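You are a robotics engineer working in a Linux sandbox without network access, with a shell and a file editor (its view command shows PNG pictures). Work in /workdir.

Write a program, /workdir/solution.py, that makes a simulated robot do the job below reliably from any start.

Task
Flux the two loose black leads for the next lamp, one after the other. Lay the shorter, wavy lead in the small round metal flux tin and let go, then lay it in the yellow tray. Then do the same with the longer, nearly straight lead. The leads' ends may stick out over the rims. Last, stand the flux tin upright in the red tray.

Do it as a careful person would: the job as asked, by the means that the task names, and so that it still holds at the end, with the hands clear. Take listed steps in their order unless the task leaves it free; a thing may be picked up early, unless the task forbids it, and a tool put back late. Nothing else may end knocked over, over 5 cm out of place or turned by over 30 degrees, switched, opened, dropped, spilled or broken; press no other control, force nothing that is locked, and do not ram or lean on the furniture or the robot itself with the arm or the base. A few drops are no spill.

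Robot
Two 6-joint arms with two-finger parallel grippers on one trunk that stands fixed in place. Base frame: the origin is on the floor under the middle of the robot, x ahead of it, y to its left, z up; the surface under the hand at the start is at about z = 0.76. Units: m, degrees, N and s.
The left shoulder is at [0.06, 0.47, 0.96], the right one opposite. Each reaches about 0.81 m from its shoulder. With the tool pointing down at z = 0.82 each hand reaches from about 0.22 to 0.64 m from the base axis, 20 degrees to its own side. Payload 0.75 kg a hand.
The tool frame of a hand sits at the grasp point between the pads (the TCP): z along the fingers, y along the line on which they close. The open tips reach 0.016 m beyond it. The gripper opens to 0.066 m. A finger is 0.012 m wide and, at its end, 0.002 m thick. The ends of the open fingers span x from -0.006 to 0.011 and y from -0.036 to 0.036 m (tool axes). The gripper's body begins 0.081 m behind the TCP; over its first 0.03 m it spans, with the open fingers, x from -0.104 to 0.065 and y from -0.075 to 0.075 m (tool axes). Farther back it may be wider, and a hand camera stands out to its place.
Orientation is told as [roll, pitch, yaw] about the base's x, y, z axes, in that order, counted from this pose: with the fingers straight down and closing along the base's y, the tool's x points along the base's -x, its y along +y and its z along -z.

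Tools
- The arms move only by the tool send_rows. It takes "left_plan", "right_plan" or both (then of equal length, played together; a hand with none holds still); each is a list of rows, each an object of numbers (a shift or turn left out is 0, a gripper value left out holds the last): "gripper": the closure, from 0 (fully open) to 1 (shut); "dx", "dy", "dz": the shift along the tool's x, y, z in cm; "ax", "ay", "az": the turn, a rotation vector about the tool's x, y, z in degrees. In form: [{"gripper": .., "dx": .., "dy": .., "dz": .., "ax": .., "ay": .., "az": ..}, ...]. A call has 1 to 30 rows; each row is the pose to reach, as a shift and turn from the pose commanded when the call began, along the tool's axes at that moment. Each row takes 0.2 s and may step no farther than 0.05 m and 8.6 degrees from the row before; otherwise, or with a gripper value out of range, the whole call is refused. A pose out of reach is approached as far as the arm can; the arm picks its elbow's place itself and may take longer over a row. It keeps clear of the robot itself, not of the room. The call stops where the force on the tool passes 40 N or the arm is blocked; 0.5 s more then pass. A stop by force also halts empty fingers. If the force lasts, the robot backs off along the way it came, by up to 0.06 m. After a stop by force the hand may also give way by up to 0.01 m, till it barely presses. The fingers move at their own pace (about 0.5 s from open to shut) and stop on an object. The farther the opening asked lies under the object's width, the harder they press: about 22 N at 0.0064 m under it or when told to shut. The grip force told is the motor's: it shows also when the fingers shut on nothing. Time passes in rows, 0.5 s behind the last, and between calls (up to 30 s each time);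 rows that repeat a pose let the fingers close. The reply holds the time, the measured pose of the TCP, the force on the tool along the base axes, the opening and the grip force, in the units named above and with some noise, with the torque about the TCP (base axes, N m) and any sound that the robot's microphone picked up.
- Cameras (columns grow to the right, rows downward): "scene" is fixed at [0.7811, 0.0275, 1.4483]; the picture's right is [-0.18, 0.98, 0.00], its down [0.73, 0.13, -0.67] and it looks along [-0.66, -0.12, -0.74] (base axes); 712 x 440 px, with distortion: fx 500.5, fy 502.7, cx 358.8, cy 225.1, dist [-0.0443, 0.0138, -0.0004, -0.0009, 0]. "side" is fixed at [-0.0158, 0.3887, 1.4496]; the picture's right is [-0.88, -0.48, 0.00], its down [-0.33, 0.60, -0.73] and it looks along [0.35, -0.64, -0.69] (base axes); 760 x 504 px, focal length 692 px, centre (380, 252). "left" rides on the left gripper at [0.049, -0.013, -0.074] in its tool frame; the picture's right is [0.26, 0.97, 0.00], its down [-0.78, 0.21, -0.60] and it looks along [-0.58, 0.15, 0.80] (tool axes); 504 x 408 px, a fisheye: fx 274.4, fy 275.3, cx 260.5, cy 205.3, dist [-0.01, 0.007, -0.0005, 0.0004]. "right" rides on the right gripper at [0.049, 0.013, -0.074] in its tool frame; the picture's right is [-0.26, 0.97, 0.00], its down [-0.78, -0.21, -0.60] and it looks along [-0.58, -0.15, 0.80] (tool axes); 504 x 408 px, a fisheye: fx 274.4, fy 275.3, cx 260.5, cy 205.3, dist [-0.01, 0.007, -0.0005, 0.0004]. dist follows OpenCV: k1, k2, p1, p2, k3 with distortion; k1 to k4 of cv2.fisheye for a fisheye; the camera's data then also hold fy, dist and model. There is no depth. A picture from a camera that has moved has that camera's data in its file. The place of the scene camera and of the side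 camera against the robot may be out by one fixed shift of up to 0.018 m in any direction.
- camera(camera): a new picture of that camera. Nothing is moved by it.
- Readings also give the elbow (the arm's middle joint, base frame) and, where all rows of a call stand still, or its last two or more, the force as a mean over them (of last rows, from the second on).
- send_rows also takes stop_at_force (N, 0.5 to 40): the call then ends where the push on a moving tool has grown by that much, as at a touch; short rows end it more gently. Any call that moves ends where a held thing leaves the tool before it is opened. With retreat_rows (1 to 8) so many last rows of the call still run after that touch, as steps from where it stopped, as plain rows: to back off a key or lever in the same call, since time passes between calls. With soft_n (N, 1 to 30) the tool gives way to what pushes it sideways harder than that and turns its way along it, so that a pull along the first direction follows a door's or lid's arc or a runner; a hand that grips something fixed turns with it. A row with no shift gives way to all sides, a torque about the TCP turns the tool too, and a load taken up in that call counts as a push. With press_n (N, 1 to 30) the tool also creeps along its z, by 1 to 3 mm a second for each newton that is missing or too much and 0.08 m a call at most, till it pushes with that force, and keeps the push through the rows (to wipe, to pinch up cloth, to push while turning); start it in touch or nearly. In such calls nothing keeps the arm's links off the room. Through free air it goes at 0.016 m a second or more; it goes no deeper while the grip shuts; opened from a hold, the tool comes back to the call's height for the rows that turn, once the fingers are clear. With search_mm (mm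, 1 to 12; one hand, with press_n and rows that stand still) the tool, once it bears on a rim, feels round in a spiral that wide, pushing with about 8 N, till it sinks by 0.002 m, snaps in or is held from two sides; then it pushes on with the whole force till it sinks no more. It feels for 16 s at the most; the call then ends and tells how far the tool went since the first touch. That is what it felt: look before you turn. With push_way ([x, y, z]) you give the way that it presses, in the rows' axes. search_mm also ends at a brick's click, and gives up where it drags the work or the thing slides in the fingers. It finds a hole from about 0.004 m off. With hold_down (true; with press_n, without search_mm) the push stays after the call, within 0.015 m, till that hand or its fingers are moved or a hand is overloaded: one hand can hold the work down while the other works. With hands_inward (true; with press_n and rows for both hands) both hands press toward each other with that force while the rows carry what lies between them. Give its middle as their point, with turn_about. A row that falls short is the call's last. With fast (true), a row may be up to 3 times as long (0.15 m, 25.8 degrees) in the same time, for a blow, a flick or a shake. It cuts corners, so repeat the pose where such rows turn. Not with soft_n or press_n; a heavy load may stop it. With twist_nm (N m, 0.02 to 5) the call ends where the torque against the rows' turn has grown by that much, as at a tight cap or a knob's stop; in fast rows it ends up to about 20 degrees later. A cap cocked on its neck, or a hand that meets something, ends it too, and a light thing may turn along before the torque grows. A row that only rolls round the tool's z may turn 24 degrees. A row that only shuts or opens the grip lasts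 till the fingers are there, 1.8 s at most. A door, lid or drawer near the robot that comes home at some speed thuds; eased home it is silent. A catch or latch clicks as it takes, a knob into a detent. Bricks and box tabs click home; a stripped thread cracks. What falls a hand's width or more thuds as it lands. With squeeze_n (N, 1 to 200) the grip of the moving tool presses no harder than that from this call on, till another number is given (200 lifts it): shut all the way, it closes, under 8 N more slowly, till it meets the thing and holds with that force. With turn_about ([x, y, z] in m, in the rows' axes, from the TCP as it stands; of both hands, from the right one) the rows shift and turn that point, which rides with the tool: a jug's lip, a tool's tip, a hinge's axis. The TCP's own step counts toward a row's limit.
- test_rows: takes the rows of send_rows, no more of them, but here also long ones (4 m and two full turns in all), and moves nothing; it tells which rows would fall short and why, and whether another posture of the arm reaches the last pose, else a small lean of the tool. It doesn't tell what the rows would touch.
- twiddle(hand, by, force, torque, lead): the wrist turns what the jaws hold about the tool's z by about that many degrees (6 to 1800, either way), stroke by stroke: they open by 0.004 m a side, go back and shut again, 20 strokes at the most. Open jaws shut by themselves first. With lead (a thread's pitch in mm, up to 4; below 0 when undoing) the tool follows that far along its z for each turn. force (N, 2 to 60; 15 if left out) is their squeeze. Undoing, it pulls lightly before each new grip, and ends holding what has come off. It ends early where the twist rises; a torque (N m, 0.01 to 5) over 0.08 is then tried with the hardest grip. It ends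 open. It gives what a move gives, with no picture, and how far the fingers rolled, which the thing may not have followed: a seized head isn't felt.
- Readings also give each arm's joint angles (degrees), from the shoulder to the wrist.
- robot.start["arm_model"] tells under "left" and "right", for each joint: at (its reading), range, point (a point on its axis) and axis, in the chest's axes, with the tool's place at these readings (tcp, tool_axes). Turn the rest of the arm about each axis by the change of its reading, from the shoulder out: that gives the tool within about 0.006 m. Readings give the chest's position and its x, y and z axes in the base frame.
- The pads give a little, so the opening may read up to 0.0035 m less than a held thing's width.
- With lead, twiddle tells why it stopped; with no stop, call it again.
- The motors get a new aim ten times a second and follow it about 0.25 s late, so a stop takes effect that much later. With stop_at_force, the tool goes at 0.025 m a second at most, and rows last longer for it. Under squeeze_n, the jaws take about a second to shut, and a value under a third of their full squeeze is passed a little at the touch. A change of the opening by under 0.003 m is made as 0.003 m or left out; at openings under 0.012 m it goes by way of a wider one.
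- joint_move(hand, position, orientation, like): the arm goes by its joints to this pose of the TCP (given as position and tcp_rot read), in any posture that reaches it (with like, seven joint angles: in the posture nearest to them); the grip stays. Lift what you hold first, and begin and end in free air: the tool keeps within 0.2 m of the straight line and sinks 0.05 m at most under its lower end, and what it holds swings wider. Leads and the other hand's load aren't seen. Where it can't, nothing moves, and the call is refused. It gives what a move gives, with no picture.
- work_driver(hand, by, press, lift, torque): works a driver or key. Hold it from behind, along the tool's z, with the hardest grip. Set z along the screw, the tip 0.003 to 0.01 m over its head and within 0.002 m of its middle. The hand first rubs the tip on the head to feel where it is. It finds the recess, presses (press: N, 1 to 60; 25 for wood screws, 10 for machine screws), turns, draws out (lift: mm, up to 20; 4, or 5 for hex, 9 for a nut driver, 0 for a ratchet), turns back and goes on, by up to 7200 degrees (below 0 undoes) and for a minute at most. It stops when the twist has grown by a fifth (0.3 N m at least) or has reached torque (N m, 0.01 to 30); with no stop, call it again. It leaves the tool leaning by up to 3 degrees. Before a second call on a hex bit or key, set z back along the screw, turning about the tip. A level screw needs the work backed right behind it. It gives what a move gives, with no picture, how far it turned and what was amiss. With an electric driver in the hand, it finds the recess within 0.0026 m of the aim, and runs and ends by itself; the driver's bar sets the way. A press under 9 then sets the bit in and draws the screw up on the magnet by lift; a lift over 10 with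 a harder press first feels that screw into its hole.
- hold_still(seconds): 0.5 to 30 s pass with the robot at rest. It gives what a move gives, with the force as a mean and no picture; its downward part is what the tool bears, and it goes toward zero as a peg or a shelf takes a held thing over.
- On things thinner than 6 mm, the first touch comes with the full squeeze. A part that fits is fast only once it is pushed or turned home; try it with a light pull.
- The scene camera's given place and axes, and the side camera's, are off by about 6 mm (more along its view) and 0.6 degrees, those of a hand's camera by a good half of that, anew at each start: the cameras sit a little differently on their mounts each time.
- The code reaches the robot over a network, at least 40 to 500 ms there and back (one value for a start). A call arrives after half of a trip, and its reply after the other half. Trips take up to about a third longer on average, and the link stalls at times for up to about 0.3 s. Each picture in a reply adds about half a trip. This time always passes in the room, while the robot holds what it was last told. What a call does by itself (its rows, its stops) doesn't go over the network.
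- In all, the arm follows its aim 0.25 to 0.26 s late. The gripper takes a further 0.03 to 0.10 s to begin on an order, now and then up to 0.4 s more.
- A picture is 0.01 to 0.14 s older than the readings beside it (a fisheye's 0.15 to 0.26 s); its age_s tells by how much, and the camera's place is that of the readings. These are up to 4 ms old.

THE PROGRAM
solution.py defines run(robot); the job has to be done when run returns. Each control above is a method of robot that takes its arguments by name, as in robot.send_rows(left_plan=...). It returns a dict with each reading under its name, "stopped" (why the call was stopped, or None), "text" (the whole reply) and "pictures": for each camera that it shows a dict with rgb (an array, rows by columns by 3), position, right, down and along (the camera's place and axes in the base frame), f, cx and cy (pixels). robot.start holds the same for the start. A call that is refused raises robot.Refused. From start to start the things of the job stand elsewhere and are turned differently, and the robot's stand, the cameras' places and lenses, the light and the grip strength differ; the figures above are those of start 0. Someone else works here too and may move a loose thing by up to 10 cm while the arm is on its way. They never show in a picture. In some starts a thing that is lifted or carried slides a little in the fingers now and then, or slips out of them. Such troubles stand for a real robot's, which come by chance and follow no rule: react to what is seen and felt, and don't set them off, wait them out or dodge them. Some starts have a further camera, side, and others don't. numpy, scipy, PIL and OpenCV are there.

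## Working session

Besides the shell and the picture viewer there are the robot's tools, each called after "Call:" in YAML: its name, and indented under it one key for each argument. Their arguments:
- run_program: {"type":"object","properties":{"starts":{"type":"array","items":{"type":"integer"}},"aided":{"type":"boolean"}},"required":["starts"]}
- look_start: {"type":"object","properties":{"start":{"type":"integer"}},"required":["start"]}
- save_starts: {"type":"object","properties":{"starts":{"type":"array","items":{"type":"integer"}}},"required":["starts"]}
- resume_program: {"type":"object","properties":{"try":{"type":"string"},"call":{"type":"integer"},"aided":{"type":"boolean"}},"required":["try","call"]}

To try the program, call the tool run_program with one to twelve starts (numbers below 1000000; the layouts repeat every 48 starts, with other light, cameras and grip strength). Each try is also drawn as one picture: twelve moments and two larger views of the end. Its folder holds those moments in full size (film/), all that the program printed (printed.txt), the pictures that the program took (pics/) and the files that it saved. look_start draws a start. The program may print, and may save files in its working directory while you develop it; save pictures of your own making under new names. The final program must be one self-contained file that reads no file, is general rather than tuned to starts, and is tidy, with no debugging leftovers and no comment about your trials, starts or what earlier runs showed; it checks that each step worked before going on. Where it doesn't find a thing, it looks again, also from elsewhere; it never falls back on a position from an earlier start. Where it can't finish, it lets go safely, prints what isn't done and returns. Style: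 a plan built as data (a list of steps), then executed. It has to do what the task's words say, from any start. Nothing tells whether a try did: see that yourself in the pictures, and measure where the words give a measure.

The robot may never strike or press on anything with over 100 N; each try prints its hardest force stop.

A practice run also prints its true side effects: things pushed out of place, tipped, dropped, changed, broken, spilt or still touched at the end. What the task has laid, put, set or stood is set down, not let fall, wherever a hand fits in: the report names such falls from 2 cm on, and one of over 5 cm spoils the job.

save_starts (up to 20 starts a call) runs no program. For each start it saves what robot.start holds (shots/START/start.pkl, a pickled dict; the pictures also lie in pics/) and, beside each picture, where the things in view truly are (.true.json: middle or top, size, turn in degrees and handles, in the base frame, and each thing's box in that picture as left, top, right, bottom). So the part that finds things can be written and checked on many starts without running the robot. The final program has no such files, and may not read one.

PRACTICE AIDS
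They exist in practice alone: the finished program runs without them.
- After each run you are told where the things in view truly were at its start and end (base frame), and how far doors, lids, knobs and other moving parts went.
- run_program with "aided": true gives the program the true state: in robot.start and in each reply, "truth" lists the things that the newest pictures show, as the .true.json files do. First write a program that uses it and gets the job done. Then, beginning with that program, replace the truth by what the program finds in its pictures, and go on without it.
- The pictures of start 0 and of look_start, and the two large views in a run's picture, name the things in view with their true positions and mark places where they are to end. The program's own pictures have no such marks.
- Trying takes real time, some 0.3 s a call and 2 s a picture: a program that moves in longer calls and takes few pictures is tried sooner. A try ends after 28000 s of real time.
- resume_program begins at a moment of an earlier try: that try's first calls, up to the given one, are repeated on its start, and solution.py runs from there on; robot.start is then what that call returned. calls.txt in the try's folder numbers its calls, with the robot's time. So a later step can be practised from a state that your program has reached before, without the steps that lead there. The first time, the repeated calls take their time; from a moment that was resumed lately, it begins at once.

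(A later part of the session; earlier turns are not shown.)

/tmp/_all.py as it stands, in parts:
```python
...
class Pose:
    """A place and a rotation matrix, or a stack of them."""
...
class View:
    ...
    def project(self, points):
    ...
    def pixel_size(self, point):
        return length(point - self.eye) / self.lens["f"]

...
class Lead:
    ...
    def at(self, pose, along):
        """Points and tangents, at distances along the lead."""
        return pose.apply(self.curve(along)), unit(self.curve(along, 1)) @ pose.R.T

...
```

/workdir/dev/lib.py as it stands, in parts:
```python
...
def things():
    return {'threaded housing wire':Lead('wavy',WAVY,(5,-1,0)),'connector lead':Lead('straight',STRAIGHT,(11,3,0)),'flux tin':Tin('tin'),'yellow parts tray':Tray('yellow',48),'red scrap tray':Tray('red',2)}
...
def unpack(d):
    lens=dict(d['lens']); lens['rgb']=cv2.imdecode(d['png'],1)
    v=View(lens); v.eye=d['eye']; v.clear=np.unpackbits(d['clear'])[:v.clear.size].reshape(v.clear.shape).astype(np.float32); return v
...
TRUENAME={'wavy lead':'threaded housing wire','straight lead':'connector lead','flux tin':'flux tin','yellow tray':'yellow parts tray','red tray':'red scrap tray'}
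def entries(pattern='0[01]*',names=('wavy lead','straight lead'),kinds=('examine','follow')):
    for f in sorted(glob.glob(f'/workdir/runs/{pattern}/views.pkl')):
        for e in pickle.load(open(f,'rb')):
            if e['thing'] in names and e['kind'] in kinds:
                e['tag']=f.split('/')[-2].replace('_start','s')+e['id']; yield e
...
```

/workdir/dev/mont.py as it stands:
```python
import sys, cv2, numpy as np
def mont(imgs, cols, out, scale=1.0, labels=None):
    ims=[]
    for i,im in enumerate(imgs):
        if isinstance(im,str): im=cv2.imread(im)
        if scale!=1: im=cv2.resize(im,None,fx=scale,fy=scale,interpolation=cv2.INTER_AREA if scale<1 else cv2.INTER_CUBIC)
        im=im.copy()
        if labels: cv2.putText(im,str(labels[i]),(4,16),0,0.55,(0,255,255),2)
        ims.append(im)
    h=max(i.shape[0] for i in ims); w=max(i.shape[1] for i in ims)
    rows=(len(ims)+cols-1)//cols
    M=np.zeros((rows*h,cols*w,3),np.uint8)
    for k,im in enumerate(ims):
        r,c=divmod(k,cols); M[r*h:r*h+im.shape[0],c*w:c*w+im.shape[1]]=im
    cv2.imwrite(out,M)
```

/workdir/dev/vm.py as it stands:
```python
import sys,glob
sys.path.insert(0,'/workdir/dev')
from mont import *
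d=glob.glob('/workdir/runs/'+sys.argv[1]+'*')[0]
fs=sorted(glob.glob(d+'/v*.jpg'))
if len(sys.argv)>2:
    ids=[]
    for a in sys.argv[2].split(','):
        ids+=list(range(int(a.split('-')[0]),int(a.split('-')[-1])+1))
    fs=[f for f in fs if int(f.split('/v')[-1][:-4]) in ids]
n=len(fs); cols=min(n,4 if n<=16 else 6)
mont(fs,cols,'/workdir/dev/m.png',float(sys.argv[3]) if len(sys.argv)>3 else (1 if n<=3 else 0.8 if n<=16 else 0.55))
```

View /workdir/runs/010_start10/film.png

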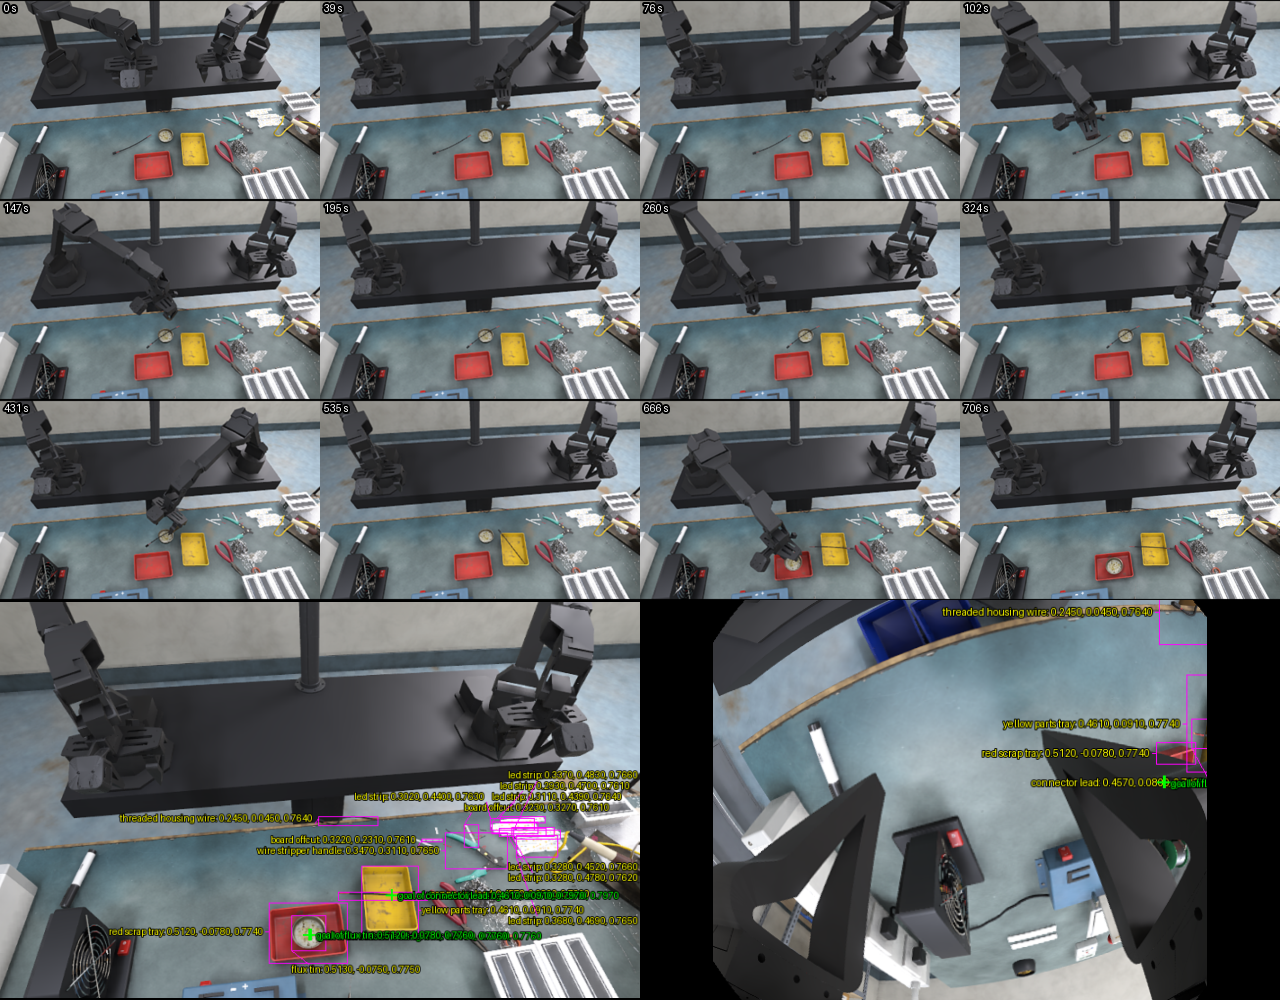

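```bash
cd /workdir/dev && python t11.py 2>&1 | cut -c1-170
```

```text
0 010s10v07 w s.59 lo[.44 .47 .48] hi[.47 .5 ] val[49. 54. 58.] red[ nan .28] plug.16 by[. .]
0 010s10v08 w s.91 lo[-.07 .44 .46] hi[.03 .48] val[ 51. 61. 163.] red[ .39 -. ] plugnan by[ .  -.16]
0 010s10v11 w s1.00 lo[.01 .4 .46] hi[.17 .53] val[ 58. 65. 143.] red[-.  .34] plug.00 by[-.04 .14]
0 010s10v13 w s1.00 lo[.22 .34 .48] hi[.29 .5 ] val[52. 6. 9.] red[ .37 -.27] plug-.63 by[-.  .06]
0 010s10v14 w s1.00 lo[.01 .4 .46] hi[.08 .51] val[ 47. 54. 158.] red[.  .39] plug-.00 by[.02 .19]
0 010s10v16 w s1.00 lo[.2 .42 .5 ] hi[.33 .55] val[ 46. 6. 102.] red[.03 .16] plug-.00 by[-.39 -.01]
0 010s10v17 w s.66 lo[.31 .39 .4 ] hi[.4 .51] val[56. 65. 79.] red[ . nan] plugnan by[-.49 . ]
0 010s10v18 w s.84 lo[.33 .48 .53] hi[.41 .58] val[44. 54. 61.] red[-.11  nan] plugnan by[-.12 . ]
0 010s10v19 w s1.00 lo[-.02 .36 .48] hi[.15 .53] val[ 48. 59. 14.] red[-.  .36] plug-.05 by[.01 .08]
0 010s10v20 w s.91 lo[.13 .31 .41] hi[.4 .5] val[44. 75. 85.] red[nan .] plug-1.46 by[ .  -.59]
0 010s10v21 w s.38 lo[.29 .32 .34] hi[.35 .39] val[ 94. 96. 102.] red[-.06  nan] plugnan by[-.03 . ]
0 010s10v22 w s.69 lo[.23 .29 .3 ] hi[.31 .43] val[87. 92. 97.] red[nan .1] plug.04 by[ .  -.03]
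0 010s10v23 w s1.00 lo[-.21 -.13 -.07] hi[.12 .35] val[ 29. 99. 126.] red[.03 .17] plug.23 by[-.13 . ]
0 010s10v24 w s.84 lo[.15 .2 .22] hi[.26 .35] val[65. 7. 81.] red[ nan -.01] plug-.36 by[.  .01]
0 010s10v26 w s.25 lo[-.19 -.14 -.04] hi[.21 .26] val[131. 156. 177.] red[.01 nan] plugnan by[-.09 . ]
0 010s10v27 w s.91 lo[.2 .37 .4 ] hi[.39 .49] val[ 58. 68. 10.] red[nan .] plug-2.07 by[ .  -.25]
0 010s10v28 w s.94 lo[-.02 .41 .56] hi[.25 .6 ] val[37. 47. 95.] red[ nan .27] plug.17 by[ .  -.15]
0 010s10v29 w s1.00 lo[-.03 .27 .4 ] hi[.03 .46] val[ 46. 65. 165.] red[-.01 .38] plug.01 by[-.19 -.01]
0 010s10v31 w s1.00 lo[-.1  .31 .47] hi[-.02 .52] val[ 44. 59. 139.] red[ .33 -.02] plug-.98 by[-. -.1]
0 010s10v32 w s.88 lo[.26 .33 .4 ] hi[.4 .49] val[61. 76. 84.] red[ nan -.04] plug-.45 by[.  .24]
0 010s10v33 w s.66 lo[.37 .51 .59] hi[.42 .64] val[38. 43. 54.] red[.03 nan] plugnan by[-.02 . ]
0 010s10v34 w s1.00 lo[-.  .39 .51] hi[.19 .55] val[ 5. 6. 125.] red[-.  .29] plug-.03 by[-.08 . ]
0 010s10v35 w s1.00 lo[-.05 .34 .49] hi[.03 .57] val[ 41. 51. 116.] red[ .37 -.1 ] plug-.67 by[ .  -.15]
0 010s10v38 w s1.00 lo[.2 .39 .54] hi[.32 .59] val[ 69. 72. 11.] red[-.01 .21] plug.07 by[-.55 -. ]
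0 010s10v39 s s.61 lo[.19 .23 .24] hi[.3 .34] val[49. 51. 53.] red[nan nan] plugnan by[. .]
0 010s10v40 s s.82 lo[-.02 .05 .11] hi[.14 .21] val[16. 18. 199.] red[.08 nan] plugnan by[-.2 . ]
0 010s10v42 s s1.00 lo[.05 .09 .1 ] hi[.11 .15] val[173. 202. 222.] red[-.  -.05] plug-.02 by[-.01 .01]
0 010s10v55 w s.44 lo[.58 .6 .61] hi[.6 .61] val[74. 81. 85.] red[.03 nan] plugnan by[.06 . ]
1 007s0v10 w s1.00 lo[.33 .53 .57] hi[.56 .59] val[68. 75. 85.] red[.13 .12] plug-.11 by[-.04 .04]
1 007s0v11 s s1.00 lo[.43 .45 .47] hi[.46 .49] val[46. 59. 63.] red[.28 .33] plugnan by[-.01 . ]
1 007s0v14 s s1.00 lo[.08 .32 .39] hi[.22 .43] val[46. 56. 62.] red[.22 .42] plugnan by[-. .]
1 007s0v15 s s1.00 lo[.25 .45 .49] hi[.45 .54] val[57. 62. 88.] red[.37 .32] plug.15 by[ .  -.01]
1 010s0v02 w s1.00 lo[.36 .39 .4 ] hi[.41 .46] val[34. 49. 6.] red[.35 .24] plug.24 by[ .  -.02]
1 010s0v03 w s1.00 lo[.47 .48 .49] hi[.49 .52] val[6. 65. 7.] red[.26 .27] plug-.09 by[-.01 .01]
1 010s0v05 w s1.00 lo[.46 .48 .49] hi[.48 .51] val[6. 65. 71.] red[.22 .24] plug-.14 by[-.01 .01]
1 010s0v11 w s1.00 lo[.08 .38 .48] hi[.25 .5 ] val[55. 69. 93.] red[.34 .21] plug-.14 by[-.  -.03]
1 010s0v15 s s1.00 lo[.42 .45 .46] hi[.46 .49] val[53. 64. 71.] red[.26 .34] plugnan by[-.01 . ]
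1 010s0v18 s s1.00 lo[.14 .34 .37] hi[.34 .43] val[48. 59. 66.] red[.24 .41] plugnan by[. .]
1 010s0v22 s s1.00 lo[.02 .42 .47] hi[.3 .57] val[48. 73. 78.] red[.28 .32] plug.23 by[-.01 -.01]
1 010s1v02 w s1.00 lo[.36 .39 .43] hi[.41 .49] val[48. 58. 71.] red[.07 .39] plug.04 by[-.01 -. ]
1 010s1v09 w s1.00 lo[.57 .59 .6 ] hi[.59 .61] val[61. 84. 88.] red[.15 .09] plug.43 by[-.  .02]
1 010s1v10 s s1.00 lo[.53 .55 .56] hi[.55 .57] val[5. 57. 61.] red[.33 .28] plug.46 by[. .]
1 010s1v13 s s1.00 lo[.27 .38 .42] hi[.3 .48] val[56. 64. 73.] red[.28 .36] plug.23 by[.01 . ]
1 010s1v16 s s1.00 lo[.14 .36 .47] hi[.35 .6 ] val[55. 73. 91.] red[.36 .29] plugnan by[-.01 . ]
1 010s1v22 s s1.00 lo[.33 .42 .52] hi[.36 .62] val[55. 68. 89.] red[.35 .28] plug.46 by[.01 . ]
1 010s10v02 w s1.00 lo[.13 .33 .52] hi[.4 .58] val[39. 53. 6.] red[.12 .14] plug-.30 by[.01 .17]
1 010s10v03 w s1.00 lo[-.05 .2  .26] hi[.29 .48] val[45. 49. 59.] red[.25 .27] plug-1.12 by[ .01 -.43]
1 010s10v04 w s1.00 lo[-.07 .18 .23] hi[.29 .46] val[44. 48. 6.] red[.27 .25] plug-1.32 by[-.01 -.42]
1 010s10v05 w s1.00 lo[-.06 .15 .24] hi[.11 .44] val[48. 51. 65.] red[.26 .28] plug-.78 by[-.  -.01]
1 010s10v06 w s1.00 lo[.12 .21 .28] hi[.34 .47] val[48. 53. 63.] red[.23 .25] plug-1.25 by[ .01 -.03]
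1 010s10v43 s s1.00 lo[.54 .6 .62] hi[.58 .63] val[49. 58. 69.] red[.05 .16] plugnan by[.02 . ]
1 010s10v46 s s1.00 lo[.26 .5 .56] hi[.31 .59] val[45. 55. 67.] red[.23 .41] plug.34 by[-.09 . ]
1 010s10v49 s s1.00 lo[.51 .56 .62] hi[.54 .64] val[52. 7. 75.] red[.27 .36] plug.35 by[-. .]
1 010s10v56 s s1.00 lo[-.11 .19 .43] hi[.14 .51] val[59. 76. 88.] red[ .36 -.23] plug.05 by[ .  -.04]
1 010s2v02 w s1.00 lo[.39 .41 .45] hi[.44 .51] val[4. 49. 6.] red[.29 .34] plug.14 by[-. .]
1 010s2v03 w s1.00 lo[.39 .42 .47] hi[.47 .51] val[47. 55. 63.] red[.26 .37] plug.01 by[ .  -.01]
1 010s2v06 w s1.00 lo[.05 .3 .54] hi[.14 .56] val[56. 61. 89.] red[.3 .36] plug.10 by[-.01 -. ]
1 010s2v10 w s1.00 lo[.54 .57 .6 ] hi[.6 .62] val[59. 7. 74.] red[.17 .16] plug-.27 by[-.24 .01]
1 010s2v14 s s1.00 lo[.16 .32 .43] hi[.24 .47] val[53. 56. 62.] red[.32 .35] plug.27 by[ .  -.03]
1 010s2v15 s s1.00 lo[.37 .5 .54] hi[.46 .57] val[52. 58. 74.] red[.28 .36] plug.30 by[-.01 . ]
1 010s2v18 s s1.00 lo[.4 .55 .62] hi[.54 .63] val[49. 61. 65.] red[.25 .32] plug.35 by[.01 . ]
1 010s2v24 s s1.00 lo[.27 .43 .53] hi[.35 .57] val[56. 62. 77.] red[.34 .22] plug.40 by[.  .07]
1 010s29v02 w s1.00 lo[.14 .31 .32] hi[.33 .4 ] val[43. 54. 66.] red[.24 .28] plug.26 by[-.02 -.02]
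1 010s29v03 w s1.00 lo[.35 .45 .48] hi[.46 .52] val[46. 51. 61.] red[.29 .31] plug-.32 by[-.  -.01]
1 010s29v10 w s1.00 lo[.5 .56 .58] hi[.6 .61] val[65. 71. 76.] red[.17 .12] plug-.37 by[-.13 -.11]
1 010s29v13 s s1.00 lo[.38 .48 .5 ] hi[.47 .51] val[61. 69. 74.] red[.21 .29] plug.33 by[-. .]
1 010s29v17 s s1.00 lo[.32 .47 .51] hi[.41 .59] val[47. 55. 66.] red[.31 .27] plug.35 by[-. -.]
1 010s29v20 s s1.00 lo[.4 .55 .58] hi[.53 .62] val[51. 74. 83.] red[.4 .14] plug.24 by[ .  -.06]
1 010s29v26 s s1.00 lo[.38 .55 .6 ] hi[.55 .65] val[39. 55. 69.] red[ nan .15] plug.27 by[ .  -.19]
1 010s3v05 w s1.00 lo[.01 .25 .47] hi[.29 .53] val[66. 75. 86.] red[.2 .19] plug-.16 by[-.  .01]
1 010s3v19 s s1.00 lo[.22 .28 .35] hi[.3 .38] val[69. 74. 84.] red[.17 .04] plug.38 by[.  .18]
1 010s3v21 s s1.00 lo[.2 .28 .34] hi[.31 .38] val[62. 67. 75.] red[.2 .04] plug.34 by[.  .14]
```

```bash
cd /workdir/dev && python vm.py 010_start10 2,3,4,5,6,7 0.9
```

```text
(no output)
```

View /workdir/dev/m.png

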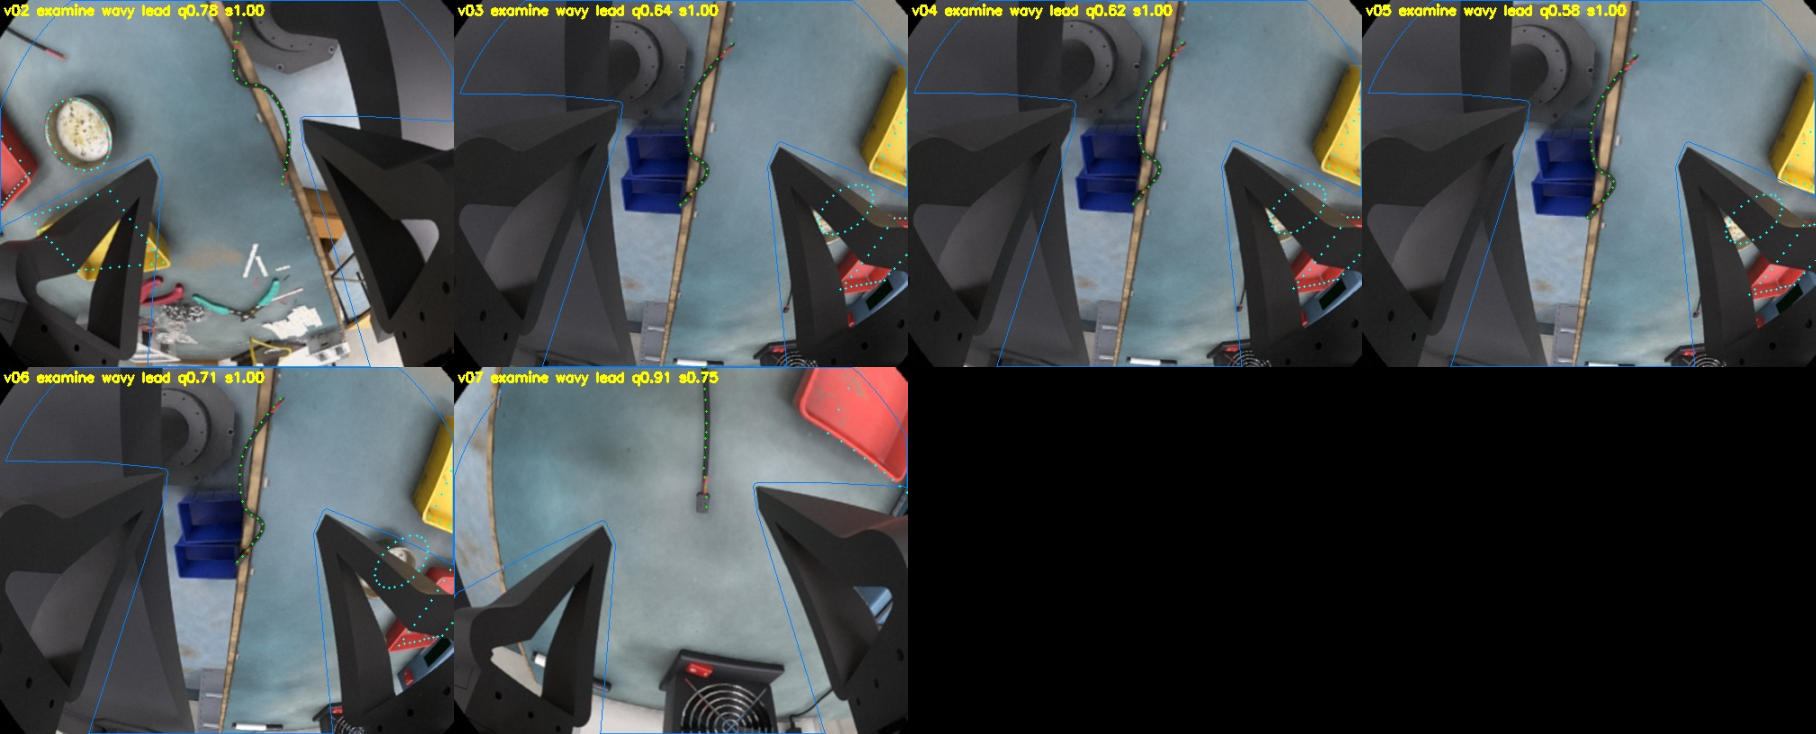

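```bash
cd /workdir && sed -n '/^\[10[6-9]/,/^\[127/p' runs/010_start3/log.txt | cut -c1-200 | head -30; echo; for r in runs/007* runs/010*; do echo $r; grep -E " take |sink|grip 0.0 " $r/log.txt | grep -A2 " take " | grep -v "^--" | sed -e 's/^\[[^]]*\] *//' -e 's/  */ /g' | awk '/take/{t=$2" "$5" "$(NF-4)" "; for(i=1;i<=NF;i++) if($i=="grounded") g=$(i+1); t=$2" "$5" g="g} /sink/{s=$3" "$4" "$(NF-3)" "$(NF-2)" "$(NF-1)" "$NF} /grip/{print "  ",t,s,"w="$4}'; done
```

```text
[106 179.1]    sink 21 touch=False tipz=771.3 808.6/5 806.0/5 805.2/4 802.8/5 799.3/5 798.4/5 796.6/5 794.4/5 792.2/5 790.0/6 788.3/6
[107 180.8]    grip 0.0 -> 0.0046 push 6.2 z 788.0
[110 184.3]   v15 follow flux tin q0.80 s0.60 (373,-83,783.0) rpy[0. 0. 0.] d[-29.  42.   0.] 0.1s TRUE [379. -83. 803.] yaw 128.0 tilt 13 z [0.781, 0.824]
[112 187.8]   v16 follow flux tin q0.62 s0.58 (333,-61,783.0) rpy[0. 0. 0.] d[-40.  22.  -0.] 0.1s TRUE [336. -56. 802.] yaw 157.0 tilt 13 z [0.781, 0.824]
[114 187.8]  FAILED the right hand can't reach where the straight lead has to go
[114 187.8]  lay cost 18.2 (359,-46,785.9) rpy[  0.   2. 111.] open 0.022 thing (363,-59,767.5) rpy[113.   0. 110.] width 0.0026
[123 201.0]    sink 10 touch=False tipz=770.4 797.2/8 796.6/10 795.3/10 793.4/9 790.7/9 790.0/10 787.9/9 787.3/9
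[124 203.5]    grip 0.022 -> 0.0224 push 0.5 z 787.2
[125 205.2]    grip 0.0224 -> 0.0224 push 0.1 z 787.0
[126 211.1]    move r n=23 err [-3.3  1.   0. ] at (297,-349,1000.0) rpy[1. 0. 0.] q[ 26.  -5. 108.   1.  77.  26.]
[128 215.6]   v17 examine flux tin q0.57 s1.00 (459,163,783.0) rpy[-0. -0. -0.] d[-25.  26.  -0.] 0.1s TRUE [331. -52. 771.] yaw 158.0 tilt 0 z [0.76, 0.783]
[132 226.6]    move r n=17 err [ 1.  -0.8 -3.1] at (316,-75,866.9) rpy[-0.  0. 30.] q[57. 41. 74. -0. 66. 27.]
[133 226.6]   v18 examine flux tin q0.96 s1.00 (328,-61,783.0) rpy[-0.  0. -0.] d[0. 0. 0.] 0.1s TRUE [331. -52. 771.] yaw 158.0 tilt 0 z [0.76, 0.783]
[137 233.8]   v19 examine straight lead q0.98 s1.00 (359,-47,761.9) rpy[112.   2. 109.] d[-6. 10. -7.] 1.0s TRUE [360. -48. 775.] yaw -56.0 tilt 0 z [0.763, 0.787]
[137 233.8]  take right cost 20.6 (342,-1,777.0) rpy[  0.   0. 110.] open 0.022 grounded True anchor [45. -0. -0.]
[139 240.8]   v20 follow straight lead q0.92 s0.61 (364,-50,761.9) rpy[112.   2. 109.] d[ 5. -3. -0.] 0.0s TRUE [360. -48. 775.] yaw -56.0 tilt 0 z [0.763, 0.787]
[149 252.5]    sink 22 touch=True tipz=758.8 786.9/5 784.3/5 783.4/5 780.8/5 780.3/5 777.7/4 776.0/4 775.5/10 775.8/-1
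[150 254.2]    grip 0.0 -> 0.0 push 0.2 z 776.0
[150 254.2]  FAILED the straight lead isn't in the fingers
[151 256.1]    grip 0.014 -> 0.0139 push -0.2 z 776.1
[152 258.0]    move r n=4 err [-0.8  0.7 -3.3] at (346,-4,851.7) rpy[  1.   1. 110.] q[ 58.  58.  46.  -0.  77. -52.]
[156 262.0]   v21 examine straight lead q0.96 s1.00 (359,-47,761.9) rpy[110.   2. 108.] d[-4.  3.  1.] 1.0s TRUE [360. -48. 775.] yaw -56.0 tilt 0 z [0.763, 0.787]
[156 262.0]  take right cost 20.7 (344,-1,777.0) rpy[  0.   0. 109.] open 0.022 grounded True anchor [45. -0. -0.]
[158 268.7]   v22 follow straight lead q0.92 s0.64 (364,-48,761.9) rpy[110.   2. 109.] d[ 5. -0.  0.] 0.0s TRUE [360. -48. 775.] yaw -56.0 tilt 0 z [0.763, 0.787]
[159 270.5]    move r n=2 err [ 1.4 -1.  -2.7] at (349,-3,794.3) rpy[ -0.   0. 110.] q[ 58.  62.  50.  -0.  68. -52.]
[160 271.8]    move r n=1 err [2.  1.7 1.8] at (349,-0,788.8) rpy[ -1.  -1. 110.] q[ 58.  62.  50.   0.  67. -52.]
[169 281.5]    sink 24 touch=True tipz=758.5 788.8/4 786.5/4 782.7/3 781.1/3 779.6/4 777.6/4 777.2/5 775.5/6 775.5/9 775.5/1
[170 283.2]    grip 0.0 -> 0.0 push 0.0 z 775.4
[170 283.2]  FAILED the straight lead isn't in the fingers
[171 285.3]    grip 0.014 -> 0.0142 push -1.2 z 775.5

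runs/007_start0
   left (349,40,778.5) g=True touch=True tipz=761.0 779.6/6 778.5/5 777.8/8 777.8/-3 w=0.0027
   left (266,-25,789.3) g=False touch=False tipz=771.7 794.7/6 793.3/6 790.5/5 789.0/6 w=0.0031
   right (299,-249,777.0) g=True touch=True tipz=759.3 779.3/6 776.6/7 776.3/12 776.3/-1 w=0.0031
   left (258,-33,795.5) g=False touch=False tipz=777.2 799.5/5 798.0/6 796.6/5 794.2/5 w=0.0031
   right (237,1,788.8) g=False touch=False tipz=771.1 793.7/6 791.2/6 790.2/5 788.1/7 w=0.0047
runs/010_start0
   left (349,39,778.5) g=True touch=True tipz=767.9 786.7/4 785.3/5 785.0/6 784.8/-3 w=0.0
   left (349,39,778.5) g=True touch=True tipz=760.8 781.6/4 779.6/5 777.7/7 777.7/-1 w=0.0031
   left (265,-27,791.0) g=True touch=True tipz=768.8 787.1/5 785.8/6 785.6/9 785.8/-1 w=0.0008
   left (260,-27,790.4) g=False touch=False tipz=773.8 795.9/4 793.9/3 791.8/5 790.6/4 w=0.0027
   right (299,-249,777.0) g=True touch=True tipz=759.4 779.9/7 778.0/8 776.3/11 776.4/2 w=0.0031
   left (259,-27,795.9) g=False touch=False tipz=779.2 803.5/4 801.8/6 799.2/5 796.2/4 w=0.0031
   right (280,-45,788.9) g=False touch=False tipz=772.5 796.2/6 794.0/6 791.3/5 789.4/6 w=0.0027
runs/010_start1
   right (223,51,777.4) g=True touch=True tipz=761.3 781.6/5 779.4/4 778.6/8 778.7/-0 w=0.0036
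   right (244,-97,796.1) g=True touch=True tipz=770.6 788.0/8 787.7/10 787.2/12 787.6/-1 w=0.0027
   right (341,-310,777.5) g=True touch=True tipz=760.6 777.7/5 776.5/8 776.4/16 776.5/4 w=0.0029
   right (245,-93,796.0) g=False touch=False tipz=779.5 803.8/6 801.1/5 799.5/5 796.5/5 w=0.0029
   right (246,-129,789.0) g=False touch=False tipz=772.6 795.9/7 793.1/5 790.8/5 789.5/5 w=0.0038
runs/010_start10
   right (414,-155,777.3) g=True touch=True tipz=762.0 778.8/5 778.8/7 778.7/10 779.4/-1 w=0.0025
   left (370,-13,799.3) g=True touch=True tipz=771.2 788.6/4 788.3/7 788.1/7 788.5/-3 w=0.0004
   left (374,-14,804.8) g=False touch=False tipz=785.8 810.1/6 808.5/5 806.1/6 803.2/4 w=0.0029
   left (436,73,786.7) g=False touch=False tipz=769.9 793.6/5 791.3/6 790.1/6 786.9/6 w=0.0029
   left (376,-17,796.2) g=False touch=True tipz=780.0 799.8/4 799.6/5 798.9/5 797.4/-3 w=0.0025
   right (401,-46,789.0) g=False touch=False tipz=771.0 793.5/4 791.3/5 791.0/5 787.8/4 w=0.0029
runs/010_start2
   left (290,78,777.4) g=True touch=True tipz=761.5 781.1/6 779.0/7 778.9/12 778.9/1 w=0.0037
   left (297,-66,791.9) g=True touch=True tipz=774.8 791.3/5 790.4/6 790.3/7 792.1/-1 w=0.0033
   right (271,-214,777.0) g=True touch=True tipz=760.0 780.8/6 778.9/5 777.0/8 777.0/-2 w=0.0026
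   left (299,-65,797.2) g=False touch=False tipz=779.3 802.3/5 800.6/5 798.1/5 796.6/4 w=0.003
   right (313,-107,788.9) g=False touch=False tipz=771.8 795.5/5 793.8/6 791.9/6 788.6/6 w=0.0022
runs/010_start29
   left (222,54,778.5) g=True touch=True tipz=763.0 783.3/6 780.8/6 779.8/10 779.9/-3 w=0.0025
   left (310,-63,791.2) g=False touch=True tipz=778.0 792.5/6 792.3/7 792.2/9 794.3/0 w=0.0025
   right (308,-248,777.0) g=True touch=True tipz=759.4 778.9/6 777.6/7 776.3/10 776.4/-1 w=0.003
   right (337,-119,785.7) g=False touch=False tipz=769.6 791.9/5 790.0/5 787.9/5 785.7/6 w=0.003
   left (302,-57,795.4) g=True touch=True tipz=775.7 795.6/5 794.1/6 793.3/6 793.1/2 w=0.0014
   right (329,-96,789.0) g=False touch=False tipz=772.2 794.9/6 792.5/6 791.5/5 789.0/6 w=0.003
runs/010_start3
   right (296,-53,777.0) g=True touch=True tipz=758.9 778.4/5 776.6/4 775.8/8 775.9/-2 w=0.0036
   right (407,-119,790.5) g=False touch=False tipz=773.1 796.8/5 793.6/4 792.8/6 790.0/4 w=0.003
   right (449,-297,777.0) g=True touch=True tipz=759.8 778.7/6 776.9/7 776.8/12 776.8/-3 w=0.0026
   right (422,-131,800.0) g=True touch=False tipz=771.3 794.4/5 792.2/5 790.0/6 788.3/6 w=0.0046
   right (342,-1,777.0) g=True touch=True tipz=758.8 777.7/4 776.0/4 775.5/10 775.8/-1 w=0.0
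   right (344,-1,777.0) g=True touch=True tipz=758.5 777.2/5 775.5/6 775.5/9 775.5/1 w=0.0
   right (367,-56,780.5) g=True touch=True tipz=767.4 785.9/5 784.6/7 784.2/10 784.1/1 w=0.003
```

```bash
cd /workdir/dev && cat > t12.py <<'EOF'
from lib import *
T=things(); want=sys.argv[1].split(',')
ims=[]
for e in entries():
    if e['tag'] in want:
        th=T[TRUENAME[e['thing']]]; pose=Pose(*e['after']); v=unpack(e['views'][0])
        for core in th.cores:
            p,_=th.at(pose,np.array([core.mean()])); u=v.project(p)[0]; r=0.022/v.pixel_size(p[0]); size=220; s=size/(2*r)
            M=np.array([[s,0,size/2-s*u[0]],[0,s,size/2-s*u[1]]])
            im=cv2.warpAffine(np.ascontiguousarray(np.asarray(v.lens['rgb'])[:,:,::-1]),M,(size,size),flags=cv2.INTER_CUBIC)
            for q in v.project(th.at(pose,np.linspace(*core,5))[0]):
                q=M@np.r_[q,1]; cv2.circle(im,(int(q[0]),int(q[1])),1,(0,255,0),-1)
            cv2.putText(im,e['tag'],(2,12),0,0.42,(0,255,255),1); ims.append(im)
while len(ims)%6: ims.append(ims[0]*0)
cv2.imwrite('m.png',np.vstack([np.hstack(ims[i:i+6]) for i in range(0,len(ims),6)]))
EOF
python t12.py 010s1v02,010s1v09,010s10v43,010s10v56,010s3v19,007s0v10,010s10v02,010s29v10,010s29v20
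```

```text
(no output)
```

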